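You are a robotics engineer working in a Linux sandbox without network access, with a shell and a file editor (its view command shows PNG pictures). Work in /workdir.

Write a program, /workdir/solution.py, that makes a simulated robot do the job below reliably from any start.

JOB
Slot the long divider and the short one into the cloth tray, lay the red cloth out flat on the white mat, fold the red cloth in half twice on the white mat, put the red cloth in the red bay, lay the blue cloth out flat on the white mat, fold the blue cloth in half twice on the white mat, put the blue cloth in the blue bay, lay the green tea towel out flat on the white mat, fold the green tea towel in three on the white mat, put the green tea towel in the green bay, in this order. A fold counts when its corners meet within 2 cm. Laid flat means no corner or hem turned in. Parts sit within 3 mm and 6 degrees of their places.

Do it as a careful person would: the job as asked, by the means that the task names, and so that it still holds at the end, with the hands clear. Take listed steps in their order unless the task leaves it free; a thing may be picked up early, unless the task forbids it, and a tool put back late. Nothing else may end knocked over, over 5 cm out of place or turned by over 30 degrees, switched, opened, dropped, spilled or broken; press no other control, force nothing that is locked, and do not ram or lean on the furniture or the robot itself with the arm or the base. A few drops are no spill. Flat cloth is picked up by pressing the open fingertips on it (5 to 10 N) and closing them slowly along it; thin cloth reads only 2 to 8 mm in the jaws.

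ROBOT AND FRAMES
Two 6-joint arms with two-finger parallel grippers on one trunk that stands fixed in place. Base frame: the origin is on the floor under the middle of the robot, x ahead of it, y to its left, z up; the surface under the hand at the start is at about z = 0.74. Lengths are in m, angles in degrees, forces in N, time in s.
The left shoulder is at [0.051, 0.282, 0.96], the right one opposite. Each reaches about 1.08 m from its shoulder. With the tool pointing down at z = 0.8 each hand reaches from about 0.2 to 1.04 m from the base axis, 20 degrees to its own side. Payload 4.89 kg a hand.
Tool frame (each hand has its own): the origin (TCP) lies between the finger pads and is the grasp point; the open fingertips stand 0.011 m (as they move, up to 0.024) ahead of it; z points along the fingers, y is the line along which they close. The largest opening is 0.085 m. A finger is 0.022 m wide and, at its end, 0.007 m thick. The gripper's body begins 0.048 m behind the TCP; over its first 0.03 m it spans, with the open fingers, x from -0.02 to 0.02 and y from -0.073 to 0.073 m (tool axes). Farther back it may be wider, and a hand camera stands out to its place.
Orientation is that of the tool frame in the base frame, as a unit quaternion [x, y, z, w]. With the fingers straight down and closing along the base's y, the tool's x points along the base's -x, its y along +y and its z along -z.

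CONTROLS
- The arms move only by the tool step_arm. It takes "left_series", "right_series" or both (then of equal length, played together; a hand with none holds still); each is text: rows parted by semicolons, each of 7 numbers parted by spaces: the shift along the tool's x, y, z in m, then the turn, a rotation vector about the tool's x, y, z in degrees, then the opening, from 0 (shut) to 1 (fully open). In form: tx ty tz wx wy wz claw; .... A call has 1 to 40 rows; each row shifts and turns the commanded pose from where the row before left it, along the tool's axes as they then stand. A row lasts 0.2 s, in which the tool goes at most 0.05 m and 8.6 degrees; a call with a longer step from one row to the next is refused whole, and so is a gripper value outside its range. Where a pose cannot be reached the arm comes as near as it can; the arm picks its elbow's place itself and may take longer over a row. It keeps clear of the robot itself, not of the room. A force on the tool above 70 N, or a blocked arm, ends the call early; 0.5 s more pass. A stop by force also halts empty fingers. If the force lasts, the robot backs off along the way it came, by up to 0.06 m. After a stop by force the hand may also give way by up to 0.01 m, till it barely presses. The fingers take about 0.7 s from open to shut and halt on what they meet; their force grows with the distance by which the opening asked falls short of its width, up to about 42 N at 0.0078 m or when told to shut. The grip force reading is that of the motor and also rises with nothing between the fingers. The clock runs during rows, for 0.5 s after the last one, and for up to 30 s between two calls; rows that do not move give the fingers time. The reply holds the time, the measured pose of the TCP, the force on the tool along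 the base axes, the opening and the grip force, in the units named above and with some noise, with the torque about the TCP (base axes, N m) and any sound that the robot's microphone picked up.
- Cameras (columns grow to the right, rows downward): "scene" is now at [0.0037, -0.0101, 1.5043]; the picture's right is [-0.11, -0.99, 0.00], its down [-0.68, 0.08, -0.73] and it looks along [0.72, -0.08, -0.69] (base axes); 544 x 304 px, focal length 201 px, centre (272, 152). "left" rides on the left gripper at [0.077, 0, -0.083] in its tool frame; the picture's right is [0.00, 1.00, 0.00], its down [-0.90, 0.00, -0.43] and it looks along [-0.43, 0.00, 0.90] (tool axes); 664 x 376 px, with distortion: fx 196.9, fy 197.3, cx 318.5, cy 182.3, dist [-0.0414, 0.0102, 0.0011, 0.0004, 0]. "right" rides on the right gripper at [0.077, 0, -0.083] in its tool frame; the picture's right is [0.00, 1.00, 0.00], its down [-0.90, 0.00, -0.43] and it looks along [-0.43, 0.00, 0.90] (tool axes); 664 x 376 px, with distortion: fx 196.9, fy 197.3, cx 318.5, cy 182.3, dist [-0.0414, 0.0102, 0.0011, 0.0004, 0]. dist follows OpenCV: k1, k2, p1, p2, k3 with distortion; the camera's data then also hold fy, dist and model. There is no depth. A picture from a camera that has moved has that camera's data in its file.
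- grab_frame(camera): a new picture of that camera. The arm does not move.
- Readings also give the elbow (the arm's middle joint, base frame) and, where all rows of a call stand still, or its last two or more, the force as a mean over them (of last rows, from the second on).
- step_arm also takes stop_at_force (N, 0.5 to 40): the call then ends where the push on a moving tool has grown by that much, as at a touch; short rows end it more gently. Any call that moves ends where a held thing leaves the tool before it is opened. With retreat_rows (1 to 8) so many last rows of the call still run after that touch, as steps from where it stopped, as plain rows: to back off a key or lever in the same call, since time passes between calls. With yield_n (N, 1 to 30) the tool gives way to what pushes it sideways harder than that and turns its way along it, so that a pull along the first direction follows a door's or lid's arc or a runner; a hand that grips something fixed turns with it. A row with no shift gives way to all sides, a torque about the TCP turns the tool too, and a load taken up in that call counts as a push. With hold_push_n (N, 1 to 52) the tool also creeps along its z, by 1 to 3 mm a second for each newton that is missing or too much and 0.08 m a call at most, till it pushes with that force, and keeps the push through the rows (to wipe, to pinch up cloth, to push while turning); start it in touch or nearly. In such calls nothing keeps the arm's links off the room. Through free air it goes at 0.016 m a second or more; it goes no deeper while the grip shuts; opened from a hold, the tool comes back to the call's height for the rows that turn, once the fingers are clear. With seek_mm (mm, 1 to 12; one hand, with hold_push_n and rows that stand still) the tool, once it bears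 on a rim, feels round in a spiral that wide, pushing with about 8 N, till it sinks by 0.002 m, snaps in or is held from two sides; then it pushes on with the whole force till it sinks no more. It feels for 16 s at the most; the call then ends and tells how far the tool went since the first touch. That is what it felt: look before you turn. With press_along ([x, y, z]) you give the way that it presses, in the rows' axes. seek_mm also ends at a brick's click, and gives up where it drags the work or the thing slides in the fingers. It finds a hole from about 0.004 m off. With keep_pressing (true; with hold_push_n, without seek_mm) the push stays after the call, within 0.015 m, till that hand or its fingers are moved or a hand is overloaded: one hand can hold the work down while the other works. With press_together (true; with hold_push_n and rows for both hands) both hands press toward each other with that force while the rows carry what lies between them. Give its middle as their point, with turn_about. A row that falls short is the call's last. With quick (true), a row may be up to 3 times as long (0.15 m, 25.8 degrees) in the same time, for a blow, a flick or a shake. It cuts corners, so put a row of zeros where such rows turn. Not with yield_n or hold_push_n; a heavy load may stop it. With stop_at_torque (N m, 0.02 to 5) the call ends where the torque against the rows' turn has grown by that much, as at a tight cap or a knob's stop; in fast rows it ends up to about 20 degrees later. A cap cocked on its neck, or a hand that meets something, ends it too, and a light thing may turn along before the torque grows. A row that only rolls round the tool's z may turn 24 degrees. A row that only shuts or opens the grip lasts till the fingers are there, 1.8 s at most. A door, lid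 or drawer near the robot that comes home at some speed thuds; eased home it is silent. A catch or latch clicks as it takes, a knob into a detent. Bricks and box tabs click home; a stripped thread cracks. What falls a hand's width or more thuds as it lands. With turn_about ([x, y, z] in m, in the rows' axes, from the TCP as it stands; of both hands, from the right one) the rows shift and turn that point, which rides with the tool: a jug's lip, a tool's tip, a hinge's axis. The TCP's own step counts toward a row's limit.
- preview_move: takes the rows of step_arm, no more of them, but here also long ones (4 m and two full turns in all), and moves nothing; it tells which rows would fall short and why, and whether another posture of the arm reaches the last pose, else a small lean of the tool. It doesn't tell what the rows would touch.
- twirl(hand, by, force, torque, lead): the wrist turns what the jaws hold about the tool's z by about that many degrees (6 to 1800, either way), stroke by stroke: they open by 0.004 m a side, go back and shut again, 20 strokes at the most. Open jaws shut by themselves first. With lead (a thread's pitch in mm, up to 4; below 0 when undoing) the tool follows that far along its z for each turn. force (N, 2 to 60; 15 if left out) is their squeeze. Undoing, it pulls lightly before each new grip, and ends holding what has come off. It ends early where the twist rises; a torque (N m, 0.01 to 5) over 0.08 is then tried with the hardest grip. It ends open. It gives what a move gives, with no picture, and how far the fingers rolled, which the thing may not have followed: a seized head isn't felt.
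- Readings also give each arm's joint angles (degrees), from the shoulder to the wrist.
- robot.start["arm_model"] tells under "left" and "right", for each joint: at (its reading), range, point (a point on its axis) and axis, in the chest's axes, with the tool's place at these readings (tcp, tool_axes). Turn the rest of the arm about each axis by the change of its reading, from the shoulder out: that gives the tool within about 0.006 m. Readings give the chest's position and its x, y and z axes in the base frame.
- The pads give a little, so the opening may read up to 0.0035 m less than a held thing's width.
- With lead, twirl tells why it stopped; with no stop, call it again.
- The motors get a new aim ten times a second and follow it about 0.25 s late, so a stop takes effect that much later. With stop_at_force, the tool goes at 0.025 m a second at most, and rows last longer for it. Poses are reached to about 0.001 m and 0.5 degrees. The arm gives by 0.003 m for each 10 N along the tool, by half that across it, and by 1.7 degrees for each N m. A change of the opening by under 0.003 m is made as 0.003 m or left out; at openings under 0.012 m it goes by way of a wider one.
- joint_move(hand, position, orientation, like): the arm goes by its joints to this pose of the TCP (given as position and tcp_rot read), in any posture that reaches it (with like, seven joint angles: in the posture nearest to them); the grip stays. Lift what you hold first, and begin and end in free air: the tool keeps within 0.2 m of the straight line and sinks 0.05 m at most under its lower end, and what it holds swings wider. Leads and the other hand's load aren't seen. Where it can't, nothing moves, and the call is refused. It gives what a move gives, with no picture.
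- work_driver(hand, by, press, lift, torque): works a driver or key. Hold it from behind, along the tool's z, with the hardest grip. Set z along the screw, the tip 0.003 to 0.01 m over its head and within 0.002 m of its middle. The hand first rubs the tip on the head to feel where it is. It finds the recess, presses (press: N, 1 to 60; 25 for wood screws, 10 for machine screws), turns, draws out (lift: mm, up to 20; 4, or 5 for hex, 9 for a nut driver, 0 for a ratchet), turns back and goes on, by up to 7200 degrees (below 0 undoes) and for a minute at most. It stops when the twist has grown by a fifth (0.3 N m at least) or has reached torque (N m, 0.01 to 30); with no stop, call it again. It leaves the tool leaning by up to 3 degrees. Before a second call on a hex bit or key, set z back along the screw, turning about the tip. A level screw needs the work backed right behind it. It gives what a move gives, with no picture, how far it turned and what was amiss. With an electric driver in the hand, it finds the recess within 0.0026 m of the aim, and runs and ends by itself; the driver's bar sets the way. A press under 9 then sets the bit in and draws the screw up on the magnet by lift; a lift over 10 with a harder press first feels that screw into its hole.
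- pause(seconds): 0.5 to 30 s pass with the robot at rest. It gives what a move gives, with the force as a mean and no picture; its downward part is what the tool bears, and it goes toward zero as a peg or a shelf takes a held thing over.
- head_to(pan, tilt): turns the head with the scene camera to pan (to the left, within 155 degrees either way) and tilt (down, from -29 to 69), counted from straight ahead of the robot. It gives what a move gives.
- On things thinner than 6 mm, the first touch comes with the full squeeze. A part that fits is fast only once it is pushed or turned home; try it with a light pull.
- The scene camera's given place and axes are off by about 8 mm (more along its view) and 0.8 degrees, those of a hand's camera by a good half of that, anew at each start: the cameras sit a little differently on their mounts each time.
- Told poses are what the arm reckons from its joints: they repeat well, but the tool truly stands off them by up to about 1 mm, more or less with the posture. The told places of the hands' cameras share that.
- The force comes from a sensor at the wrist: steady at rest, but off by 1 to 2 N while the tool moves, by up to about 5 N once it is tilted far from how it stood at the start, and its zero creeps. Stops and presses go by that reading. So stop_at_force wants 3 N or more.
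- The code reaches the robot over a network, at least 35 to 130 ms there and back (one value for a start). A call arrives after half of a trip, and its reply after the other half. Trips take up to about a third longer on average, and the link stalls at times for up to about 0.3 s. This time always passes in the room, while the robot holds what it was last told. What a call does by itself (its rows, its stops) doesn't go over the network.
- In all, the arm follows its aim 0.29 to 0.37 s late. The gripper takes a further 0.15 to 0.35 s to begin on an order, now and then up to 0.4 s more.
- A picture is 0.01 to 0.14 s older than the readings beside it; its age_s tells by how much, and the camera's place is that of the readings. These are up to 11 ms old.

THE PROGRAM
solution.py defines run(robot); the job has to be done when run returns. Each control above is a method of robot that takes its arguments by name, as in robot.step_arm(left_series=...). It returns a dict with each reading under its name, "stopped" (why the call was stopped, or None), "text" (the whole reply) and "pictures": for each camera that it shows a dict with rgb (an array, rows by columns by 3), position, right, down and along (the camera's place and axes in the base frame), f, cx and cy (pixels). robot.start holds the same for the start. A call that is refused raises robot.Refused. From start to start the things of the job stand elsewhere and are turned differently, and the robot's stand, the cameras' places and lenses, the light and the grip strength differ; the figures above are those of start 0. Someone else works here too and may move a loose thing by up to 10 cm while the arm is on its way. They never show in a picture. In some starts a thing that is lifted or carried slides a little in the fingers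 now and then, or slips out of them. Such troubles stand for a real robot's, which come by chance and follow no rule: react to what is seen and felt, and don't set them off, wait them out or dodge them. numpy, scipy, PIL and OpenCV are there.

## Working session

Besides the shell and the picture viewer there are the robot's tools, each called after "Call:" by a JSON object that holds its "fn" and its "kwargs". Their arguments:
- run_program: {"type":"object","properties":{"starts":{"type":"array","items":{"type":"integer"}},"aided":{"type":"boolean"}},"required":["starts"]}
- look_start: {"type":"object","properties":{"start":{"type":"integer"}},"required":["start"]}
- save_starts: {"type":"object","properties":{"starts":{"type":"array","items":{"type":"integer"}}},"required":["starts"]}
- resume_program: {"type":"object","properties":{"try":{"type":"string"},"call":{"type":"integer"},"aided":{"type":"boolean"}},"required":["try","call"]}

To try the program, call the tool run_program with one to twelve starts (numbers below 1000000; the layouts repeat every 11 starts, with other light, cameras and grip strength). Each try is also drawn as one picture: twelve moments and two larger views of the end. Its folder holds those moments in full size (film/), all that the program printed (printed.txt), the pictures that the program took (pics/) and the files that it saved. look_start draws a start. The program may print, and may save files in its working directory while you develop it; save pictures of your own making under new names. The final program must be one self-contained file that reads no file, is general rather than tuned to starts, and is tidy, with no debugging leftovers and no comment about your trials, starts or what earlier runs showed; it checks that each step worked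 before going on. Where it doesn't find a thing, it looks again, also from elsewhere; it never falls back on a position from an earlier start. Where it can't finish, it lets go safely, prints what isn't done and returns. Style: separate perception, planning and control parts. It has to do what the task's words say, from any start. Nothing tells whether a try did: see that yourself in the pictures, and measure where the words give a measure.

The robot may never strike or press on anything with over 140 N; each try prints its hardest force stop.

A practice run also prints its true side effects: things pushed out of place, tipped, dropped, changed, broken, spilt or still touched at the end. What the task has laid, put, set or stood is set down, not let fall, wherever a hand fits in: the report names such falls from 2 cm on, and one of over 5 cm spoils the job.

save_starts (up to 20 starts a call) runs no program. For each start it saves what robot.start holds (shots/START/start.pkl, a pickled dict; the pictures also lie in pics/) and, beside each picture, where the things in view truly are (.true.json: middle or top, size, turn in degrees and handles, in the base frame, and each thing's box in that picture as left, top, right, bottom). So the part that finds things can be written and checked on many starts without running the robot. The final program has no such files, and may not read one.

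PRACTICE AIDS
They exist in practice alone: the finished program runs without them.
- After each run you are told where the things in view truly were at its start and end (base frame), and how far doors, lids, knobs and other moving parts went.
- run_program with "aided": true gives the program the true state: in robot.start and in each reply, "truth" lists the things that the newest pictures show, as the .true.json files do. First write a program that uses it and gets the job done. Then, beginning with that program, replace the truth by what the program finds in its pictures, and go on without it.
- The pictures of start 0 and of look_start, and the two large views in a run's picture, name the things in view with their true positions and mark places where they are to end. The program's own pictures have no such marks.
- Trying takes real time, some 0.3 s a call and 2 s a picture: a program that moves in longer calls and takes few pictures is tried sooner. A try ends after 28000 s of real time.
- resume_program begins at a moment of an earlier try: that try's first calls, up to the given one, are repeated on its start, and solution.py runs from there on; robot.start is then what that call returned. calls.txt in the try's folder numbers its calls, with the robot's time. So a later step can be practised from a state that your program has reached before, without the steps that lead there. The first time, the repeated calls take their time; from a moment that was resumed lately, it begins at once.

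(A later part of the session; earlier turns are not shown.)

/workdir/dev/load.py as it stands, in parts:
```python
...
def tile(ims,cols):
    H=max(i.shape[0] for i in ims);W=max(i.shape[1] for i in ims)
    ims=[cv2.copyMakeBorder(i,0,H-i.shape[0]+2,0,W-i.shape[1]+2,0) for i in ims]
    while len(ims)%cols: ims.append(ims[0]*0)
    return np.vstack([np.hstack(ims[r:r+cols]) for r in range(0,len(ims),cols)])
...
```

```bash
cd /workdir; for d in runs/052_*; do echo "== $d"; grep -E "RES (L4|bay)|SETBACK|DONE|FLAT|TUG|Error|TimeUp$" $d/log.txt | grep -v "RES bay green" | cut -c1-150; done
```

```text
== runs/052_start132
  DONE long divider ([0.774, -0.451, 0.769], -90.0) T209
  DONE short divider ([0.692, -0.45, 0.769], 0.0) T387
  FLAT red 9 []
  RES L4 red 303 max2 9 max3 12  [6 2 z11] [1 7 z8] [1 0 z8] [-3 5 z4] box [125, 123]
  RES L4 red 311 max2 7 max3 17  [6 1 z-4] [4 6 z-12] [4 -1 z-13] [4 6 z-20] box [125, 120]
  RES bay red 325 max2 14 max3 16  [15 7 z12] [7 12 z9] [4 5 z9] [1 9 z5] box [132, 126]
  DONE red 9 T1559
  FLAT blue 4 []
  RES L4 blue 436 max2 13 max3 15  [-2 6 z2] [-0 3 z6] [1 -1 z6] [9 0 z11] box [126, 125]
  RES L4 blue 444 max2 7 max3 14  [4 4 z-15] [2 2 z-10] [4 -2 z-9] [9 0 z-2] box [124, 120]
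  RES bay blue 459 max2 20 max3 22  [3 15 z4] [5 8 z8] [8 4 z7] [19 3 z14] box [132, 129]
  DONE blue 4 T2299
  FLAT green 21 []
  DONE green 21 T3933
== runs/052_start134
  DONE long divider ([0.774, -0.55, 0.769], -90.0) T171
  SETBACK the short divider does not find its slots
  DONE short divider ([0.694, -0.55, 0.769], -180.0) T470
  FLAT red 10 []
  RES L4 red 376 max2 11 max3 13  [2 5 z10] [6 2 z11] [-2 2 z1] [-1 10 z9] box [125, 124]
  RES L4 red 384 max2 16 max3 23  [8 5 z-6] [12 2 z-3] [19 5 z-25] [5 12 z-9] box [128, 122]
  RES bay red 398 max2 16 max3 17  [9 11 z14] [17 6 z13] [3 9 z3] [4 15 z14] box [133, 127]
  DONE red 10 T1805
  FLAT blue 15 []
  RES L4 blue 629 max2 21 max3 22  [2 2 z8] [5 1 z8] [-2 13 z7] [15 1 z16] box [129, 126]
  RES L4 blue 637 max2 14 max3 28  [5 4 z-10] [6 2 z-8] [3 13 z-13] [11 2 z11] box [127, 125]
  RES bay blue 652 max2 21 max3 24  [4 5 z9] [7 3 z10] [3 13 z9] [22 4 z19] box [130, 129]
  DONE blue 15 T3036
  FLAT green 7 []
  DONE green 7 T3910
== runs/052_start135
  DONE long divider ([0.774, -0.451, 0.769], 90.0) T178
  DONE short divider ([0.694, -0.45, 0.769], 180.0) T335
  FLAT red 6 []
  RES L4 red 253 max2 19 max3 30  [2 -1 z-6] [-0 1 z10] [6 4 z17] [12 15 z17] box [247, 121]
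  RES L4 red 281 max2 34 max3 36  [8 7 z30] [3 -0 z8] [4 2 z15] [21 29 z4] box [125, 125]
  RES L4 red 289 max2 34 max3 38  [5 9 z27] [2 2 z-8] [0 3 z2] [21 31 z0] box [127, 123]
  RES bay red 303 max2 38 max3 39  [14 9 z29] [1 4 z11] [5 6 z18] [24 34 z5] box [131, 124]
  DONE red 6 T1452
  FLAT blue 6 []
  RES L4 blue 413 max2 9 max3 12  [6 3 z9] [4 9 z8] [-0 7 z7] [-1 8 z1] box [129, 126]
  RES L4 blue 421 max2 8 max3 19  [7 -0 z0] [4 7 z-8] [1 6 z-12] [4 8 z-17] box [127, 124]
  RES bay blue 436 max2 14 max3 16  [17 0 z10] [8 7 z10] [3 6 z9] [3 6 z3] box [131, 131]
  DONE blue 6 T2275
  FLAT green 6 []
  DONE green 6 T2935
== runs/052_start136
  DONE long divider ([0.774, -0.4, 0.769], 90.0) T185
  DONE short divider ([0.693, -0.398, 0.769], 0.0) T338
  FLAT red 8 []
  RES L4 red 271 max2 14 max3 14  [2 10 z14] [7 5 z13] [11 -1 z-20] [10 13 z-19] box [250, 124]
  RES L4 red 294 max2 11 max3 11  [2 11 z14] [7 5 z13] [13 1 z-23] [13 12 z-21] box [248, 125]
  RES L4 red 322 max2 16 max3 16  [-2 12 z9] [13 7 z10] [3 5 z19] [2 13 z17] box [126, 125]
  RES L4 red 330 max2 14 max3 16  [2 13 z1] [15 10 z8] [4 8 z13] [3 16 z11] box [124, 123]
  RES bay red 344 max2 14 max3 18  [5 12 z17] [17 5 z10] [15 8 z24] [12 16 z22] box [130, 128]
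  DONE red 8 T1670
  FLAT blue 5 []
  RES L4 blue 469 max2 8 max3 14  [0 10 z6] [0 10 z4] [-3 4 z3] [5 5 z15] box [129, 124]
  RES L4 blue 477 max2 8 max3 20  [6 11 z-13] [7 9 z-15] [6 3 z-20] [4 5 z0] box [129, 120]
  RES bay blue 492 max2 12 max3 16  [7 11 z8] [6 9 z6] [5 3 z6] [17 5 z16] box [133, 131]
  DONE blue 5 T2442
  FLAT green 6 []
  DONE green 6 T3182
== runs/052_start137
  DONE long divider ([0.774, -0.449, 0.769], 90.0) T188
  DONE short divider ([0.693, -0.45, 0.769], 0.0) T362
  FLAT red 3 []
  RES L4 red 212 max2 16 max3 20  [3 1 z12] [-2 14 z1] [10 4 z13] [-1 11 z2] box [125, 124]
  RES L4 red 220 max2 14 max3 27  [4 -2 z5] [6 12 z-18] [10 2 z7] [2 9 z-5] box [126, 124]
  RES bay red 234 max2 17 max3 20  [4 2 z13] [-0 13 z3] [15 6 z14] [3 13 z6] box [132, 127]
  DONE red 3 T978
  FLAT blue 5 []
  RES L4 blue 352 max2 13 max3 14  [3 8 z12] [0 14 z6] [1 6 z2] [5 2 z2] box [127, 127]
  RES L4 blue 360 max2 13 max3 18  [4 6 z-2] [4 11 z-11] [8 4 z-16] [13 1 z-17] box [126, 126]
  RES bay blue 375 max2 12 max3 13  [13 1 z13] [6 7 z9] [6 -0 z4] [10 -4 z4] box [131, 129]
  DONE blue 5 T1845
  FLAT green 10 []
  DONE green 10 T2914
== runs/052_start139
  DONE long divider ([0.774, -0.451, 0.769], -90.0) T186
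  DONE short divider ([0.693, -0.451, 0.769], 180.0) T335
  FLAT red 9 []
  RES L4 red 361 max2 27 max3 28  [1 26 z6] [7 0 z13] [-3 3 z3] [1 5 z7] box [127, 123]
  RES L4 red 369 max2 26 max3 32  [4 27 z-9] [7 1 z9] [7 4 z-22] [2 6 z-9] box [126, 120]
  RES bay red 383 max2 26 max3 28  [4 29 z7] [12 4 z16] [0 7 z3] [1 8 z7] box [132, 123]
  DONE red 9 T1664
  FLAT blue 6 []
  RES L4 blue 511 max2 13 max3 14  [4 4 z9] [7 2 z10] [-1 3 z3] [-2 11 z4] box [129, 126]
  RES L4 blue 519 max2 9 max3 17  [7 2 z-3] [9 1 z-1] [7 2 z-17] [5 9 z-15] box [126, 123]
  RES bay blue 534 max2 15 max3 16  [10 5 z13] [16 2 z13] [4 4 z5] [3 10 z8] box [131, 130]
  DONE blue 6 T2538
  FLAT green 10 []
  DONE green 10 T3405
== runs/052_start140
  DONE long divider ([0.774, -0.4, 0.769], 90.0) T189
  DONE short divider ([0.692, -0.4, 0.769], -180.0) T340
  FLAT red 8 []
  RES L4 red 294 max2 11 max3 12  [4 4 z11] [-0 12 z7] [2 3 z1] [5 3 z12] box [125, 123]
  RES L4 red 302 max2 9 max3 13  [2 4 z2] [0 11 z-5] [6 4 z-10] [4 3 z3] box [126, 123]
  RES bay red 316 max2 13 max3 14  [6 7 z14] [0 13 z10] [4 6 z3] [11 6 z14] box [131, 124]
  DONE red 8 T1502
  FLAT blue 6 []
  RES L4 blue 465 max2 31 max3 32  [11 30 z13] [5 6 z9] [1 0 z6] [2 3 z8] box [126, 123]
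  RES L4 blue 473 max2 33 max3 42  [8 31 z5] [6 5 z4] [17 -1 z-21] [1 5 z1] box [126, 121]
  RES L4 blue 486 max2 32 max3 40  [6 30 z3] [6 4 z1] [15 -1 z-21] [2 3 z-2] box [125, 120]
  RES L4 blue 494 max2 29 max3 32  [11 28 z15] [8 7 z14] [2 -0 z1] [3 3 z7] box [127, 123]
  RES L4 blue 502 max2 28 max3 41  [6 26 z10] [3 8 z12] [15 -0 z-21] [5 3 z-8] box [127, 121]
  RES bay blue 517 max2 30 max3 32  [16 28 z15] [18 8 z15] [6 0 z3] [6 3 z12] box [132, 129]
  DONE blue 6 T2631
  FLAT green 11 []
  DONE green 11 T3850
== runs/052_start141
  DONE long divider ([0.773, -0.751, 0.769], -90.0) T189
  DONE short divider ([0.692, -0.75, 0.769], 0.0) T389
  FLAT red 7 []
  RES L4 red 310 max2 8 max3 13  [1 1 z3] [4 6 z14] [1 9 z13] [-0 2 z4] box [125, 123]
  RES L4 red 318 max2 13 max3 24  [12 -2 z-23] [4 1 z-1] [1 4 z-4] [5 -1 z-16] box [126, 120]
  RES bay red 332 max2 9 max3 14  [5 4 z6] [6 11 z17] [2 12 z15] [1 6 z5] box [131, 124]
  DONE red 8 T1584
  FLAT blue 10 []
  SETBACK a fold of the blue cloth went amiss
  FLAT blue 4 []
  RES L4 blue 575 max2 16 max3 16  [6 1 z8] [0 6 z1] [1 3 z2] [3 16 z11] box [126, 124]
  RES L4 blue 583 max2 14 max3 19  [9 -2 z-4] [13 4 z-22] [12 3 z-20] [6 12 z-10] box [126, 124]
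  RES bay blue 598 max2 14 max3 14  [12 -0 z11] [6 3 z3] [4 3 z4] [5 12 z12] box [131, 126]
  DONE blue 14 T3016
  TUG ((array([ 0.637, -0.237]),), ['right'], [[568, -237], [499, -237], [430, -237], [361, -237], [369, -240], [421, -256], [545, -296], [736, -357]]
    if time.time()-_T0>CAP[0]: raise TimeUp
<run_path>.TimeUp
== runs/052_start142
  DONE long divider ([0.774, -0.45, 0.769], -90.0) T182
  DONE short divider ([0.695, -0.449, 0.769], 0.0) T355
  FLAT red 8 []
  RES L4 red 276 max2 17 max3 19  [17 1 z16] [10 10 z8] [1 7 z7] [1 4 z7] box [127, 126]
  RES L4 red 284 max2 10 max3 28  [12 4 z9] [10 14 z-7] [3 9 z-15] [3 8 z-17] box [127, 124]
  RES bay red 298 max2 21 max3 24  [22 8 z20] [10 16 z10] [1 11 z9] [1 8 z9] box [130, 129]
  DONE red 8 T1417
  FLAT blue 11 []
  RES L4 blue 533 max2 8 max3 16  [8 1 z17] [3 7 z12] [2 7 z10] [1 3 z3] box [128, 126]
  RES L4 blue 541 max2 7 max3 18  [3 1 z6] [0 6 z-2] [0 7 z-8] [2 4 z-12] box [127, 122]
  RES bay blue 556 max2 11 max3 18  [15 1 z20] [6 6 z13] [4 5 z9] [5 2 z5] box [131, 129]
  DONE blue 11 T2576
  FLAT green 10 []
  DONE green 10 T3703
== runs/052_start145
  DONE long divider ([0.774, -0.55, 0.769], -90.0) T164
  DONE short divider ([0.693, -0.55, 0.769], -180.0) T310
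  FLAT red 9 []
  RES L4 red 275 max2 13 max3 14  [2 6 z10] [1 9 z9] [2 1 z3] [11 0 z7] box [126, 125]
  RES L4 red 283 max2 13 max3 13  [4 5 z-1] [2 9 z-2] [5 1 z-5] [12 0 z1] box [125, 124]
  RES bay red 297 max2 16 max3 16  [4 14 z10] [0 17 z10] [2 8 z6] [14 9 z8] box [132, 127]
  DONE red 9 T1442
  FLAT blue 6 []
  RES L4 blue 423 max2 16 max3 23  [4 6 z12] [8 -2 z1] [4 13 z17] [3 12 z15] box [132, 128]
  SETBACK a fold of the blue cloth went amiss
  FLAT blue 19 []
  SETBACK a fold of the blue cloth went amiss
  FLAT blue 2 []
  RES L4 blue 860 max2 12 max3 21  [2 -1 z1] [6 10 z18] [1 8 z8] [3 2 z7] box [129, 126]
  RES L4 blue 868 max2 13 max3 26  [12 -3 z-13] [5 8 z10] [3 6 z-3] [5 -0 z-4] box [129, 126]
  RES bay blue 883 max2 12 max3 22  [5 2 z3] [14 10 z21] [3 10 z13] [5 2 z10] box [131, 128]
  DONE blue 27 T4353
    if time.time()-_T0>CAP[0]: raise TimeUp
<run_path>.TimeUp
== runs/052_start147
  SETBACK the left hand does not hold the long divider
  SETBACK the long divider is not to be seen in the hand
  SETBACK the long divider is not to be seen in the hand
  SETBACK the long divider is not to be seen in the hand
  SETBACK the long divider is not to be seen in the hand
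  SETBACK the long divider is not to be seen in the hand
  SETBACK the long divider is not to be seen in the hand
  SETBACK the long divider is not to be seen in the hand
== runs/052_start152
  DONE long divider ([0.775, -0.75, 0.769], -90.0) T185
  SETBACK the right hand does not hold the short divider
  SETBACK the left hand missed the short divider
  DONE short divider ([0.694, -0.753, 0.769], 180.0) T817
  FLAT red 8 []
  RES L4 red 449 max2 22 max3 24  [0 5 z4] [-0 16 z1] [14 -1 z11] [6 3 z6] box [127, 126]
  RES L4 red 457 max2 17 max3 27  [-0 7 z-15] [5 17 z-21] [8 -0 z0] [4 4 z-9] box [129, 122]
  RES L4 red 470 max2 17 max3 27  [-0 8 z-18] [6 17 z-22] [6 -0 z-1] [4 6 z-11] box [128, 123]
  RES L4 red 478 max2 23 max3 24  [-0 7 z2] [-1 17 z1] [14 -0 z10] [6 4 z4] box [129, 125]
  RES L4 red 486 max2 16 max3 27  [5 7 z-24] [12 16 z-26] [8 -0 z-5] [7 5 z-16] box [129, 122]
  RES L4 red 499 max2 19 max3 27  [7 7 z-29] [15 15 z-27] [3 -0 z-8] [3 5 z-20] box [129, 115]
  RES L4 red 507 max2 21 max3 22  [-0 7 z2] [1 16 z1] [13 -1 z9] [6 4 z4] box [129, 126]
  RES L4 red 515 max2 19 max3 27  [11 6 z-27] [17 14 z-26] [7 -1 z-6] [7 4 z-18] box [129, 117]
  RES bay red 529 max2 18 max3 21  [-3 10 z4] [1 16 z3] [14 2 z12] [2 8 z8] box [133, 124]
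  DONE red 9 T2154
  FLAT blue 10 []
  RES L4 blue 748 max2 9 max3 10  [5 5 z13] [9 4 z13] [8 5 z10] [6 12 z8] box [129, 128]
  RES L4 blue 756 max2 8 max3 11  [1 4 z5] [4 3 z6] [4 3 z0] [3 11 z-2] box [128, 128]
  RES bay blue 771 max2 11 max3 11  [2 5 z15] [9 3 z12] [5 3 z12] [1 10 z10] box [129, 126]
  DONE blue 10 T3203
    if time.time()-_T0>CAP[0]: raise TimeUp
<run_path>.TimeUp
```

```bash
cd /workdir; cat dev/p3c_rim.py; cat dev/p2b_cloth.py
```

```text
# --- Cloth taken by its faces at the table's edge -----------------------------------

STROKE = 0.028                          # how far loosely closed fingers stroke along a hem to its corner
SCOOP_CLAW, STROKE_CLAW, SLIP_CLAW = 0.5, 0.06, 0.23


@dataclass
class Clasp:
    """How a hand takes cloth by its faces: the fingers swung left by splay in its plane, the camera to one side."""
    side: str
    splay: float
    camera: float

    def attitude(self, yaw, pitch):
        """For cloth that runs from the fingers along yaw and down by pitch."""
        return turn(UP, yaw) @ swung((90 - pitch, 0)) @ turn([1, 0, 0], self.splay) @ tool_down(self.camera)

    def pose(self, tip, yaw, pitch, claw=0.0):
        """The pose in which the tip of the lower finger is at this place."""
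        R = self.attitude(yaw, pitch)
        return Pose(tip - finger_reach(claw) * R[:, 2] + np.sign(R[2, 1]) * claw * MAX_OPENING / 2 * R[:, 1], R)


@dataclass
class EdgeMove:
    """The hands' poses that bring the lower fingers under a jutting end, scoop it up, stroke it, carry it, land it and slip off it."""
    approach: list
    scoop: list
    stroke: list
    course: list
    landing: list
    slip: list

    @classmethod
    def of(cls, tracks):
        poses = [dict(zip(tracks, both)) for both in zip(*tracks.values())]
        return cls(poses[:4], poses[4:6], poses[6:9], poses[9:-4], poses[-4:-2], poses[-2:])


class EdgePlanner:
    """Plans folds, turns and the way into a bay for cloth whose near end juts out over the table's edge."""

    # Ways of a hand: how far ahead and how high as shares of its whole run, and the share of its whole swing.
    # The early swing bends the hem up, so that it lies flat once it is turned over.
    ARC = ((0.0, 0.01, 0.35), (0.01, 0.01, 0.7), (0.06, 0.14, 0.7), (0.2, 0.276, 0.7), (0.42, 0.386, 0.7), (0.6, 0.368, 0.75),
           (0.8, 0.248, 0.9), (0.94, 0.1, 0.98))
    LOOP = ((0.07, 0.2, 0.25), (0.07, 0.55, 0.5), (-0.05, 0.85, 0.6), (-0.2, 0.85, 0.65), (-0.2, 0.53, 0.65), (0.05, 0.52, 0.7),
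            (0.35, 0.48, 0.8), (0.6, 0.27, 0.9), (0.85, 0.06, 1.0))

    def __init__(self, reach, bench):
        self.reach, self.bench = reach, bench

    def can_take(self, side, poses):
        """Whether the arm can take all these poses with nothing but its fingers near the table."""
        for pose in poses:
            posture = self.reach.arms[side].posture(pose)
            x, _, z = posture.balls[5:-1].T
            room = np.hypot(np.maximum(self.bench.edge_x - x, 0), np.maximum(z - TABLE_Z, 0)) - posture.radii[5:-1]
            if room.min() < 0.002 or not self.reach.fits(side, pose):
                return False
        return True

    def scooping(self, clasp, end, yaw, stroke=0.0):
        """(pitch, place of the shut fingertips, poses) for scooping up the end at this place after a stroke to the left, or None.

        The lower finger rises close to the table and draws back a little, for it would push a hem over if it went ahead.
        """
        for pitch in range(10, 45, 5):
            x = self.bench.edge_x - 0.002 - 0.011 * abs(clasp.attitude(yaw, pitch)[0, 0])
            poses = [clasp.pose(np.array([x - back, end[1] - stroke, TABLE_Z + up]), yaw, pitch + steeper, SCOOP_CLAW)
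                     for back, up, steeper in ((0.03, 0.09, 25), (0.045, 0.02, 0), (0.04, -0.028, 0), (0.0, -0.028, 0),
                                               (0.002, -0.008, 0), (0.002, 0.001, 0))]
            poses += [clasp.pose(np.array([x - 0.002, end[1] - aside, TABLE_Z + up]), yaw, pitch, claw)
                      for aside, up, claw in ((stroke, 0.001, STROKE_CLAW), (0.0, 0.001, STROKE_CLAW), (0.0, 0.003, 0.0))]
            if self.can_take(clasp.side, poses):
                return pitch, np.array([x - 0.002, end[1]]), poses
        return None

    def carrying(self, side, near, far, way, least, stroke):
        """(cost, poses) for one hand to scoop up a place of the near end and lay it on another, pitched by least or more."""
        yaw, ahead, z = bearing(far - near), unit(far - near), self.bench.mat_z
        for splay in range(-45, 46, 15):
            clasp = Clasp(side, splay, 90 if side == "right" else -90)

            def steepest(place, up, most):
                for pitch in np.arange(most, min(most, least) - 1, -5):
                    R = clasp.attitude(yaw, pitch)
                    low = 0.007 + 0.011 * abs(R[2, 0]) + 0.014 * abs(R[2, 1]) * (pitch > 90)
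                    pose = clasp.pose(at_height(place, z + max(up, low)), yaw, pitch)
                    if self.can_take(side, [pose]):
                        return pitch, pose
                return None

            if scoop := self.scooping(clasp, near, yaw, stroke):
                low, start, poses = scoop
                run = far - near - (start - near) * 2
                if (landed := steepest(start + run, 0.0, 125)) and (off := steepest(far + 0.019 * ahead, 0.0, landed[0])):
                    swing = max(landed[0], 105) - low
                    course = [steepest(start + share * run, 0.008 + up * length(run), low + swung * swing) for share, up, swung in way]
                    away = self.reach.lean(side, off[1].raised(0.06))
                    if all(course) and away:
                        yield (((low - 10) / 20) ** 2 + ((125 - landed[0]) / 25) ** 2 + (splay / 45) ** 2,
                               poses + [pose for _, pose in course + [landed, off]] + [away])

    def taking_over(self, corners, middle, along, way, least, stroke):
        """The EdgeMove with which both hands lay the near hem round this middle and along this direction, or None."""
        near, half = (corners[0] + corners[1]) / 2, (corners[1] - corners[0]) / 2
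        span = length(half) - 0.018
        options = itertools.product(*(self.carrying(side, near - left * span * unit(half), middle - left * span * unit(along),
                                                    way, least, left * stroke) for side, left in zip(SIDES, (1, -1))))
        for (_, left), (_, right) in sorted(options, key=lambda both: both[0][0] + both[1][0]):
            if all(self.reach.apart(dict(zip(SIDES, both))) > 0.022 for both in zip(left, right)):
                return EdgeMove.of({"left": left, "right": right})
        return None

    def folding_over(self, corners, bare, stroke):
        """The EdgeMove that lays the near end of a cloth down this far from its far end, or None."""
        middle = (corners[2] + corners[3]) / 2 - bare * unit(corners[2] + corners[3] - corners[0] - corners[1])
        moves = (self.taking_over(corners, middle, corners[2] - corners[3], self.ARC, 85, share * stroke) for share in (1, 0.5, 0))
        return next(filter(None, moves), None)

    def following(self, move, drifts):
        """A fold whose landing follows the far corners, left and right, by their drifts, as far as the arms can."""
        drifts = np.clip(np.c_[drifts[:, 0], np.full(2, drifts[:, 1].mean()), np.zeros(2)], -0.018, 0.018)
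        for share in (1, 0.5):
            ending = [{side: poses[side].shifted(share * drift) for side, drift in zip(SIDES, drifts)} for poses in move.landing + move.slip]
            if all(self.can_take(side, [poses[side] for poses in ending[:-1]]) for side in SIDES) and min(map(self.reach.apart, ending)) > 0.02:
                return replace(move, landing=ending[:2], slip=ending[2:])
        return move

    def turning_over(self, corners, centre):
        """The EdgeMove that lifts a cloth by its near hem and draws it, upside down, up over the table's edge; or None."""
        ahead, depth = heading(self.bench.yaw)[:2], side_lengths(corners)[[1, 3]].mean()
        middle = centre + max(0.115, depth + self.bench.edge_x + 0.01 - centre[0]) * ahead
        return self.taking_over(corners, middle, -left_of(ahead), self.LOOP, 55, STROKE)

    def laying_in(self, clasp, end, yaw, pitch, hang, drag):
        """The poses that let cloth which hangs from the fingers touch down and draw it out flat up to this end."""
        way = [(hang + drag - 0.008, hang + PLATE_HEIGHT + 0.02), (hang + drag - 0.008, hang + 0.004)]
        way += [(hang * (share - 0.35 * min(share, 1 - share)) + drag * share ** 2, hang * share) for share in (0.7, 0.35)]
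        poses = [clasp.pose(end + run * heading(yaw) + height * UP, yaw, pitch) for run, height in way + [(0.0, 0.018)]]
        poses += [poses[-1].backed(0.03), poses[-1].backed(0.04).raised(0.06)]
        return [self.reach.lean(clasp.side, pose, 0.006) or pose for pose in poses[:2]] + poses[2:]

    def into_bay(self, corners, aside, bay, draws):
        """The EdgeMove that takes a cloth, held this far left of its middle, to a bay, or None.

        draws gives, for each bearing in which it may come to run from the fingers, how far it is dragged there.
        """
        near_left, near_right, far_right, far_left = corners
        middle, run = (near_left + near_right) / 2, (far_left + far_right - near_left - near_right) / 2
        near, yaw, options = middle + aside * left_of(unit(run)), bearing(run), []
        for splay, camera in itertools.product(range(-45, 46, 15), (-90, 90)):
            clasp = Clasp("right", splay, camera)
            if scoop := self.scooping(clasp, near, yaw):
                options += [(((scoop[0] - 10) / 25) ** 2 + (splay / 45) ** 2 + ((pitch - 60) / 25) ** 2 + rank, clasp, scoop, draw, pitch)
                            for pitch in (60, 70, 80, 90) for rank, draw in enumerate(draws)]
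        for _, clasp, (low, start, poses), draw, pitch in sorted(options, key=lambda option: option[0]):
            hang = length(run) - length(start - near)
            lying = bay @ Pose(np.zeros(3), turn(UP, draw))
            fall = self.laying_in(clasp, lying @ [length(run) / 2 - hang + 0.008, aside, 0], bearing(lying.R[:, 0]), pitch, hang, draws[draw])
            rise = [clasp.pose(at_height(start + ahead * run, TABLE_Z + up), yaw, tilt) for ahead, up, tilt in
                    ((0.08, 0.35 * hang, low + 15), (0.3, 0.9 * hang, 60), (0.45, hang + PLATE_HEIGHT + 0.025, 65))]
            if self.can_take("right", rise + fall):
                idle = {"left": self.reach.rest_pose("left")}
                way = self.reach.way(dict(idle, right=rise[-1]), {"right": fall[0]}, 0.02)
                if way:
                    return EdgeMove.of({"right": poses + rise + [point["right"] for point in way] + fall[1:]})
        return None

# --- Cloth ---------------------------------------------------------------------------

FREE_ROWS = 195     # a hand's picture shows no part of its own open gripper above this row


def unhidden(picture):
    """Where a hand's picture is not covered by its own black gripper."""
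    bright = cv2.GaussianBlur(picture.rgb.max(axis=2), (0, 0), 1.0)
    tinted = np.maximum.reduce([colour_score(picture.rgb, c) for c in ("red", "green", "blue")]) > 1
    hidden = (bright < 110) & ~tinted
    hidden[:FREE_ROWS] = False
    hidden = cv2.morphologyEx(hidden.astype(np.uint8), cv2.MORPH_OPEN, np.ones((5, 5), np.uint8))
    return cv2.dilate(hidden, np.ones((7, 7), np.uint8)) == 0


def beside_shut_jaws(picture):
    """Where a hand's picture is not covered by its shut gripper, even if deep shadows lie round it."""
    rows, columns = np.indices(picture.rgb.shape[:2])
    return rows < np.interp(abs(columns - picture.centre[0]), [45, 60, 240], [FREE_ROWS - 10, 240, 370])


def colour_map(pictures, colour, points, clear=unhidden):
    """The colour's score at these points, the least of the pictures that show one, and whether any does."""
    scores = [np.where(p.sample(clear(p), points) > 0.99, p.sample(colour_score(p.rgb, colour), points), np.inf)
              for p in pictures]
    score = np.min(scores, axis=0)
    return np.where(np.isfinite(score), score, 0.0), np.isfinite(score)


@dataclass
class Vertex:
    """A place where an outline turns left, by so many degrees."""
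    index: int
    at: np.ndarray
    turn: float

    @property
    def likeness(self):
        """From 0 to 1, how likely it is one of the cloth's own corners."""
        return float(np.interp(self.turn, [30, 45, 70, 110], [0.1, 0.3, 0.8, 1.0]))


class Outline:
    """The outline of a cloth seen from above, as points 1 mm apart that run anticlockwise."""

    def __init__(self, mask, grid, whole):
        self.mask, self.grid, self.whole = mask, grid, whole
        contour = max(cv2.findContours(mask.astype(np.uint8), cv2.RETR_EXTERNAL, cv2.CHAIN_APPROX_NONE)[0], key=len)
        points = ndimage.gaussian_filter1d(grid.to_world(contour[:, 0]), 1.5, axis=0, mode="wrap")
        if cv2.contourArea(points.astype(np.float32), oriented=True) < 0:
            points = points[::-1]
        points = np.vstack([points, points[:1]])
        run = np.r_[0, np.cumsum(np.linalg.norm(np.diff(points, axis=0), axis=1))]
        marks = np.arange(0, run[-1], 0.001)
        self.points = np.stack([np.interp(marks, run, points[:, k]) for k in (0, 1)], -1)
        self.area = float(mask.sum()) * grid.cell ** 2
        self.centre = grid.to_world(np.argwhere(mask).mean(axis=0)[::-1])

    def point(self, index):
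        return self.points[index % len(self.points)]

    def stretch(self, first, last):
        """The points from one index to another, going round."""
        return self.point(first + np.arange((last - first) % len(self.points) + 1))

    def nearest(self, xy):
        return self.points[np.argmin(np.linalg.norm(self.points - xy, axis=1))]

    def covers(self, xy):
        return self.grid.pick(self.mask, xy)

    def inner(self, depth):
        """Places 4 mm apart that lie at least this deep inside, or else the deepest."""
        deep = ndimage.distance_transform_edt(self.mask)[::4, ::4] * self.grid.cell
        return self.grid.to_world(4 * np.argwhere(deep >= min(depth, deep.max()))[:, ::-1])

    def vertices(self):
        def turning(step):
            ahead, behind = ((way * (np.roll(self.points, -way * step, axis=0) - self.points)) @ [1, 1j] for way in (1, -1))
            return np.angle(ahead / behind, deg=True)

        wide = turning(22)
        sharp = wide + 0.5 * turning(9)
        peaks = (sharp == ndimage.maximum_filter1d(sharp, 41, mode="wrap")) & (wide > 28)
        return [Vertex(int(k), self.points[k], float(wide[k])) for k in np.flatnonzero(peaks)]

    def box(self):
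        """The corners, anticlockwise, of the smallest rectangle round the outline."""
        corners = cv2.boxPoints(cv2.minAreaRect(self.points.astype(np.float32) * 1000)).astype(float) / 1000
        return corners if left_of(corners[1] - corners[0]) @ (corners[2] - corners[1]) > 0 else corners[::-1]

    def tips(self, box):
        """The points that come nearest to the corners of this box round the outline."""
        along = unit(np.roll(box, -1, axis=0) - box)
        return self.points[np.argmax(self.points @ (np.roll(along, 1, axis=0) - along).T, axis=0)]

    def quad(self):
        """The four corners, anticlockwise, of the straight-sided shape that fits the outline best."""
        corners = self.box()
        for _ in range(2):
            along = unit(np.roll(corners, -1, axis=0) - corners)
            nearest = np.argmin([abs((self.points - c) @ left_of(u)) for c, u in zip(corners, along)], axis=0)
            lines = []
            for k in range(4):
                part = self.points[nearest == k]
                part = part[len(part) // 10:] if len(part) > 10 else corners[[k, (k + 1) % 4]]
                fit = cv2.fitLine((part * 1000).astype(np.float32), cv2.DIST_HUBER, 0, 0.01, 0.01)[:, 0].astype(float)
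                lines.append((fit[2:] / 1000, fit[:2] if abs(fit[:2] @ along[k]) > 0.9 else along[k]))
            corners = np.array([p + u * ((q - p) @ left_of(v)) / (u @ left_of(v))
                                for (p, u), (q, v) in zip(lines[-1:] + lines[:-1], lines)])
        return corners


def find_outline(pictures, colour, near, z, shun=None):
    """The largest patch of this colour around a place, leaving out the places that shun tells; None if there is none."""
    grid = Grid(near, 0.3, 0.001)
    score, seen = colour_map(pictures, colour, grid.points(z))
    mask = score > 1
    if shun is not None:
        mask &= ~shun(grid.points(z))
    mask = cv2.morphologyEx(mask.astype(np.uint8), cv2.MORPH_CLOSE, np.ones((3, 3), np.uint8))
    labels, count = ndimage.label(ndimage.binary_fill_holes(mask))
    if count == 0:
        return None
    index = np.arange(1, count + 1)
    areas = ndimage.sum(mask, labels, index) * grid.cell ** 2
    away = np.linalg.norm(np.array(ndimage.center_of_mass(labels > 0, labels, index)) - grid.count / 2, axis=1) * grid.cell
    best = int(np.argmax(areas * np.exp(-(away / 0.2) ** 2)))
    if areas[best] < 0.003:
        return None
    mask = labels == best + 1
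    seen[[0, -1]] = seen[:, [0, -1]] = False
    rim = cv2.dilate(mask.astype(np.uint8), np.ones((5, 5), np.uint8)) > 0
    return Outline(mask, grid, whole=(rim & ~mask & ~seen).sum() < 25)


def side_lengths(corners):
    return np.linalg.norm(np.roll(corners, -1, axis=0) - corners, axis=1)


def long_side_first(corners):
    return np.roll(corners, -int(side_lengths(corners) @ [1, -1, 1, -1] < 0), axis=0)


def facing_first(corners, direction):
    """The corners, anticlockwise, beginning with the side that faces this way."""
    sides = unit(np.roll(corners, -1, axis=0) - corners)
    return np.roll(corners, -int(np.argmax(sides @ left_of(direction))), axis=0)


def near_side_first(corners):
    """The corners in the order near left, near right, far right, far left."""
    return facing_first(corners, heading(180))


def undrooped(corners, depths):
    """The corners, near side first, of a cloth whose left and right sides are this long, as if its near end did not droop."""
    corners = near_side_first(corners)
    far = corners[[3, 2]]
    return np.vstack([far + unit(corners[:2] - far) * depths[:, None], corners[2:]])


def corner_near(pictures, colour, corners, k, z, clear=unhidden):
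    """Where the two hems meet as they run close by one of these rough corners; the rough one if it is not in view."""
    place, hems = corners[k], unit(corners[[k - 1, k - 3]] - corners[k])
    along, across = np.meshgrid(np.arange(0.008, 0.026, 0.003), np.arange(-0.0195, 0.02, 0.001))
    for hem, inward in [hems, hems[::-1]] * 3:
        flat = place + along[..., None] * hem + across[..., None] * inward
        score, seen = colour_map(pictures, colour, np.dstack([flat, np.full_like(along, z)]), clear)
        if not seen.all():
            return corners[k]
        place = place + inward * np.median(0.02 - 0.001 * (score > 1).sum(axis=0))
    return place if length(place - corners[k]) < 0.03 else corners[k]


def as_scooped(pictures, colour, corners, z):
    """Undrooped corners as seen from close by; fingers that scoop up a drooping hem get back a little of what it seems to lack."""
    seen = np.array([corner_near(pictures, colour, corners, k, z) for k in range(4)])
    seen[:2, 0] = corners[:2, 0] + 0.78 * np.clip(seen[:2, 0] - corners[:2, 0], -0.005, 0.02)
    return seen


def long_bearing(corners):
    a, b, c, d = long_side_first(corners)
    return bearing(b - a + c - d)


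@dataclass
class Flaw:
    """A place where a nearly flat cloth falls short of its rectangle by depth: a corner or hem is turned in, or pleated."""
    kind: str
    at: np.ndarray
    outward: np.ndarray
    depth: float


def find_flaws(outline, size, leeway=0.0):
    """The flaws of a cloth that should lie as a rectangle of this size (long, short)."""
    box, full, flaws = long_side_first(outline.box()), np.tile(size, 2), []
    along, tips = unit(np.roll(box, -1, axis=0) - box), outline.tips(box)
    sides = along * full[:, None]
    misses = box.mean(axis=0) + (np.roll(sides, 1, axis=0) - sides) / 2 - tips
    short = full - side_lengths(tips) > 0.02 + leeway
    for k, (tip, miss) in enumerate(zip(tips, misses)):
        if any(short[side] and length(miss) > 0.7 * length(misses[other]) for side, other in ((k - 1, k - 1), (k, k - 3))):
            flaws.append(Flaw("corner", tip, unit(miss), length(miss)))
        marks = np.linspace(tip, tips[k - 3], 13)[2:-2]
        dents = [length(mark - outline.nearest(mark)) * (not outline.covers(mark)) for mark in marks]
        if max(dents) > 0.008 + leeway:
            flaws.append(Flaw("hem", outline.nearest(marks[np.argmax(dents)]), -left_of(along[k]), max(dents)))
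    return flaws


def lies_as(outline, size, over):
    """Whether a cloth fills a rectangle of this size (long, short) into its corners and nothing sticks out by more than over."""
    box = long_side_first(outline.box())
    excess, notches = side_lengths(box)[:2] - size, sorted(length(corner - outline.nearest(corner)) for corner in box)
    return -0.02 < excess.min() and excess.max() < over and sum(notches[2:]) < 0.005 + 2 * over and outline.area > 0.86 * np.prod(size)
```

```bash
cd /workdir; f(){ awk -v c="$2" '/FLAT '$2'/{p=1} p{print} /DONE '$2'/{exit}' runs/052_start$1/log.txt | grep -E "^  (VIEW|RES|SCOOP|DRIFT|FOLLOW|FLAT|PRESENT )" | cut -c1-170; }; echo 135; f 135 red; echo 139; f 139 red; echo 140; f 140 blue; cat dev/seq.py
```

```text
135
  FLAT red 6 []
  PRESENT 177 (0.0, 0.0)
  VIEW red 0.98 0.98 at [-62, 4] box [246, 245] n 23 -1 true [242, 240, 236, 237] z [1, 9, -6, -1] top 9 T963
  SCOOP 1 [2.0, 2.0] ok
  DRIFT [[-3, 4], [5, 0]] true [[-5, 3], [4, 5]]
  FOLLOW [[-3, 2], [5, 2]]
  VIEW red 0.52 0.50 at [0, 2] box [248, 124] n 12 -88 true [242, 10, 237, 21] z [1, 10, 17, 20] top 20 T1052
  RES L2 red 238 max2 10 max3 21  [-1 4 z1] [1 2 z10] [5 8 z17] [9 4 z20] box [248, 124]
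  PRESENT -90 (0.0, 0.0)
  VIEW red 0.52 0.50 at [-64, 29] box [249, 123] n 14 0 true [242, 10, 239, 23] z [-8, 10, 17, 11] top 17 T1083
  RES L2 red 246 max2 12 max3 23  [6 -1 z-8] [2 2 z10] [9 5 z17] [1 10 z11] box [249, 123]
  SCOOP 2 [2.8, 2.0] MISSED
  VIEW red 0.53 0.48 at [-65, 29] box [247, 121] n 15 0 true [246, 10, 229, 30] z [-6, 10, 17, 17] top 18 T1127
  RES L4 red 253 max2 19 max3 30  [2 -1 z-6] [-0 1 z10] [6 4 z17] [12 15 z17] box [247, 121]
  VIEW red 0.51 0.50 at [-5, 29] box [249, 122] n 11 0 true [244, 10, 225, 28] z [1, 10, 17, 21] top 21 T1157
  RES L2 red 261 max2 20 max3 28  [1 1 z1] [3 2 z10] [9 5 z17] [14 16 z21] box [249, 122]
  PRESENT 180 (0.0015, 0.03)
  VIEW red 0.52 0.49 at [-67, 30] box [247, 123] n 23 -1 true [242, 10, 232, 29] z [-13, 10, 17, 11] top 17 T1189
  RES L2 red 269 max2 16 max3 29  [4 -2 z-13] [2 3 z10] [8 6 z17] [7 14 z11] box [247, 123]
  SCOOP 2 [2.8, 2.4] ok
  DRIFT [[-5, 1], [-6, -1]] true [[-56, -90], [-7, -1]]
  FOLLOW [[-5, 0], [-6, 0]]
  VIEW red 0.26 0.25 at [-1, 23] box [125, 125] n 11 -82 true [24, 8, 33, 36] z [30, 8, 15, 4] top 30 T1280
  RES L4 red 281 max2 34 max3 36  [8 7 z30] [3 -0 z8] [4 2 z15] [21 29 z4] box [125, 125]
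  PRESENT 0 (0.0,)
  VIEW red 0.26 0.25 at [-134, 21] box [127, 123] n 14 89 true [36, 10, 34, 38] z [27, -8, 2, 0] top 27 T1341
  RES L4 red 289 max2 34 max3 38  [5 9 z27] [2 2 z-8] [0 3 z2] [21 31 z0] box [127, 123]
  SCOOP 4 [4.8] ok
  RES bay red 303 max2 38 max3 39  [14 9 z29] [1 4 z11] [5 6 z18] [24 34 z5] box [131, 124]
139
  FLAT red 9 []
  PRESENT 89 (0.0, 0.0)
  VIEW red 0.95 0.94 at [-61, 3] box [246, 243] n 28 88 true [223, 247, 243, 247] z [-21, 2, 5, -4] top 11 T1248
  VIEW red 0.96 0.94 at [-62, 4] box [247, 243] n 27 89 true [224, 247, 243, 245] z [-20, 2, 5, -5] top 11 T1271
  SCOOP 1 [1.6, 2.4] ok
  DRIFT [[-1, -5], [0, -1]] true [[1, -3], [1, -2]]
  FOLLOW [[-1, -3], [0, -3]]
  VIEW red 0.51 0.49 at [-5, -4] box [251, 121] n 13 87 true [27, 245, 7, 245] z [17, 1, 5, 11] top 17 T1369
  RES L2 red 341 max2 22 max3 27  [18 2 z17] [-4 5 z1] [0 0 z5] [2 4 z11] box [251, 121]
  PRESENT -90 (0.0, 0.0)
  VIEW red 0.51 0.49 at [-65, 28] box [251, 120] n 15 0 true [27, 246, 7, 247] z [13, -1, 5, 11] top 16 T1400
  RES L2 red 349 max2 23 max3 27  [1 20 z13] [5 -3 z-1] [0 -0 z5] [4 2 z11] box [251, 120]
  SCOOP 2 [2.4, 3.2] ok
  DRIFT [[-6, -6], [-10, -9]] true [[-55, -98], [-11, -8]]
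  FOLLOW [[-6, -8], [-10, -8]]
  VIEW red 0.27 0.26 at [-5, 22] box [127, 123] n 12 89 true [28, 14, 6, 21] z [6, 13, 3, 7] top 22 T1505
  RES L4 red 361 max2 27 max3 28  [1 26 z6] [7 0 z13] [-3 3 z3] [1 5 z7] box [127, 123]
  PRESENT 0 (0.0,)
  VIEW red 0.26 0.24 at [-133, 23] box [126, 120] n 16 -90 true [32, 31, 14, 21] z [-9, 9, -22, -9] top 23 T1564
  RES L4 red 369 max2 26 max3 32  [4 27 z-9] [7 1 z9] [7 4 z-22] [2 6 z-9] box [126, 120]
  SCOOP 4 [4.4] ok
  RES bay red 383 max2 26 max3 28  [4 29 z7] [12 4 z16] [0 7 z3] [1 8 z7] box [132, 123]
140
  FLAT blue 6 []
  PRESENT -89 (0.0, 0.0)
  VIEW blue 0.93 0.93 at [-65, 1] box [248, 239] n 31 -88 true [224, 241, 231, 235] z [13, 7, 4, -22] top 13 T2113
  VIEW blue 0.92 0.93 at [-65, 1] box [247, 239] n 27 -89 true [225, 240, 234, 238] z [12, 7, 4, -16] top 12 T2134
  VIEW blue 0.93 0.93 at [-66, 1] box [248, 239] n 27 -90 true [225, 240, 234, 237] z [12, 7, 4, -16] top 12 T2156
  SCOOP 1 [2.0, 1.5] ok
  DRIFT [[-3, 3], [-1, 2]] true [[-3, -1], [-2, 3]]
  FOLLOW [[-3, 2], [-1, 2]]
  VIEW blue 0.48 0.48 at [-8, 7] box [249, 121] n 12 89 true [29, 241, 23, 229] z [4, 8, 4, 24] top 24 T2255
  RES L2 blue 445 max2 28 max3 29  [29 8 z4] [1 5 z8] [-0 3 z4] [7 13 z24] box [249, 121]
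  PRESENT -90 (0.0, 0.0)
  VIEW blue 0.5 0.48 at [-63, -21] box [252, 122] n 18 1 true [26, 243, 23, 230] z [0, 1, 4, 23] top 23 T2283
  RES L2 blue 453 max2 26 max3 26  [7 30 z0] [2 4 z1] [7 -1 z4] [17 6 z23] box [252, 122]
  SCOOP 2 [2.4, 2.8] ok
  DRIFT [[-7, -2], [-11, -4]] true [[-62, -93], [-11, -4]]
  FOLLOW [[-7, -3], [-11, -3]]
  VIEW blue 0.26 0.25 at [-10, -21] box [126, 123] n 9 88 true [25, 8, 4, 29] z [13, 9, 6, 8] top 22 T2375
  RES L4 blue 465 max2 31 max3 32  [11 30 z13] [5 6 z9] [1 0 z6] [2 3 z8] box [126, 123]
  PRESENT 0 (0.0,)
  VIEW blue 0.25 0.25 at [-134, -20] box [126, 121] n 16 -89 true [26, 28, 27, 27] z [5, 4, -21, 1] top 24 T2444
  RES L4 blue 473 max2 33 max3 42  [8 31 z5] [6 5 z4] [17 -1 z-21] [1 5 z1] box [126, 121]
  SCOOP 4 [9.7] MISSED
  VIEW blue 0.25 0.24 at [-134, -20] box [125, 120] n 16 -88 true [26, 24, 23, 28] z [3, 1, -21, -2] top 23 T2493
  RES L4 blue 486 max2 32 max3 40  [6 30 z3] [6 4 z1] [15 -1 z-21] [2 3 z-2] box [125, 120]
  VIEW blue 0.26 0.26 at [-77, -21] box [127, 123] n 13 89 true [21, 16, 7, 27] z [15, 14, 1, 7] top 20 T2521
  RES L4 blue 494 max2 29 max3 32  [11 28 z15] [8 7 z14] [2 -0 z1] [3 3 z7] box [127, 123]
  PRESENT 180 (0.004,)
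  VIEW blue 0.24 0.25 at [-135, -21] box [127, 121] n 15 90 true [18, 36, 17, 29] z [10, 12, -21, -8] top 20 T2545
  RES L4 blue 502 max2 28 max3 41  [6 26 z10] [3 8 z12] [15 -0 z-21] [5 3 z-8] box [127, 121]
  SCOOP 4 [4.3] ok
  RES bay blue 517 max2 30 max3 32  [16 28 z15] [18 8 z15] [6 0 z3] [6 3 z12] box [132, 129]
# seq.py RUN SIZE COLS start:first:last ...   (drawn rounds)
import sys
exec(open('/workdir/dev/load.py').read())
run,size,cols=sys.argv[1],int(sys.argv[2]),int(sys.argv[3]); ims=[]
for a in sys.argv[4:]:
    s,i,j=map(int,a.split(':'))
    row=[cv2.resize(cv2.imread(f),(size,size),interpolation=cv2.INTER_AREA) for f in sorted(glob.glob(f'/workdir/runs/{run}_start{s}/d*.png'))[i:j]]
    ims+=row+[row[0]*0]*(-len(row)%cols)
cv2.imwrite('/workdir/v/a.png',tile(ims,cols))
```

```bash
cd /workdir; for x in "139 red" "140 blue"; do set -- $x; grep -B3 "FLAT $2" runs/052_start$1/log.txt | cut -c1-170; done; cat > /tmp/t70.py <<'EOF'
import sys
exec(open('/workdir/dev/load.py').read())
ims=[]
for a in sys.argv[2:]:
    s,n=map(int,a.split(':'))
    f=[f for f in sorted(glob.glob(f'/workdir/runs/{sys.argv[1]}_start{s}/d*.png')) if int(f[-8:-4])>=n][0]
    im=cv2.imread(f)[50:390,50:390]; ims.append(cv2.resize(im,(500,500),interpolation=cv2.INTER_CUBIC))
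cv2.imwrite('/workdir/v/a.png',tile(ims,3))
EOF
ls runs/052_start139/d03[0-4]*; ls runs/052_start140/d04[0-4]*; cat dev/load.py
```

```text
[312] grab_frame left 1s t=637.0  
[313] grab_frame right 1s t=637.0  
  VIEW red 0.98 0.98 at [1, -1] box [249, 244] n 17 -1 true [239, 247, 246, 248] z [1, 2, 6, 1] top 10 T1211
  FLAT red 9 []
[407] grab_frame left 1s t=920.2  
[408] grab_frame right 1s t=920.2  
  VIEW blue 0.95 0.96 at [-4, -3] box [248, 242] n 16 1 true [229, 242, 238, 241] z [17, 8, 4, 1] top 17 T2084
  FLAT blue 6 []
runs/052_start139/d0303.png
runs/052_start139/d0313.png
runs/052_start139/d0321.png
runs/052_start139/d0329.png
runs/052_start139/d0341.png
runs/052_start139/d0349.png
runs/052_start140/d0408.png
runs/052_start140/d0416.png
runs/052_start140/d0424.png
runs/052_start140/d0432.png
runs/052_start140/d0445.png
import sys, os, pickle, json, glob
PARTS=sorted(glob.glob('/workdir/dev/p[0-9]*.py'))
for f in PARTS: exec(compile(open(f).read(),f,'exec'))
np.set_printoptions(precision=3,suppress=True,linewidth=200)
def start(i): return pickle.load(open(f'/workdir/shots/{i}/start.pkl','rb'))
def shot(path,mount=True):
    path=path.rsplit('.',1)[0]
    d=pickle.load(open(path+'.pkl','rb')); d['cam']['rgb']=cv2.imread(path+'.png')[...,::-1].copy()
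    p=Picture(d['cam'],Pose(*d['mount']) if mount and d.get('mount') is not None else None); p.truth={t['name']:t for t in d['truth'] or []}; p.state=d['state']; p.name=path
    return p
def tile(ims,cols):
    H=max(i.shape[0] for i in ims);W=max(i.shape[1] for i in ims)
    ims=[cv2.copyMakeBorder(i,0,H-i.shape[0]+2,0,W-i.shape[1]+2,0) for i in ims]
    while len(ims)%cols: ims.append(ims[0]*0)
    return np.vstack([np.hstack(ims[r:r+cols]) for r in range(0,len(ims),cols)])
def truths(i):
    T={}
    for f in glob.glob(f'/workdir/shots/{i}/pics/*.true.json'):
        d=json.load(open(f)); d=d if isinstance(d,list) else d.get('things',d)
        for t in d: T[t['name']]=t
    return T
def reach_of(i):
    st=start(i); r=Reach({h:ArmModel(st['arm_model'][h],np.array(st['chest position'])) for h in SIDES}); r.wall_y=truths(i)['white mat']['top'][1]-0.56; return r
def events(path):
    out=[]
    if not os.path.exists(path+'/events.pkl'): return out
    with open(path+'/events.pkl','rb') as f:
        try:
            while True:
                e=pickle.load(f); e['T']={t['name']:t for t in e['truth'] or []}; out.append(e)
        except EOFError: pass
    return out
NAMES={'red':'red cloth','blue':'blue cloth','green':'green tea towel'}
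def own(e,c=None): return np.array(e['T'][NAMES[c or e['colour']]]['own_corners'])
def opn(e,c=None): return e['T'][NAMES[c or e['colour']]]['lies_open']
def topz(e,c=None): return e['T'][NAMES[c or e['colour']]]['top_z']
def runs(r): return sorted(glob.glob(f'/workdir/runs/{r}_start*'),key=lambda p:int(p.split('start')[1]))
def dataset(*names):
    D=sum((pickle.load(open(f'/workdir/sets/{n}.pkl','rb')) for n in names),[])
    for d in D:
        g=Grid(d['centre'],0.3,0.001); d['o']=Outline(np.unpackbits(d['mask']).reshape(600,600)>0,g,d['whole'])
        d['C']=next(c for c in CLOTHS if c.colour==d['colour'])
    return D
def planner_for(my):
    r=reach_of(0); r.wall_y=my-0.56; return ClothPlanner(r,Bench(np.array([0.74,my]),0.0,np.array([0.29,0.38]),0.742,0.572))
def rect(c,sx,sy,yaw=0): return np.asarray(c)+(np.array([[1,1],[-1,1],[-1,-1],[1,-1]])*[sx/2,sy/2])@turn(UP,yaw)[:2,:2].T
def outline_of(poly):
    g=Grid(poly.mean(0),0.3,0.001); m=np.zeros((600,600),np.uint8); cv2.fillPoly(m,[np.round(g.to_pixels(poly)).astype(np.int32)],1); return Outline(m>0,g,True)
```

```bash
cd /workdir; python /tmp/t70.py 052 139:313 139:329 139:341 140:408 140:432 140:445 135:238 135:261 135:281
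```

```text
(no output)
```

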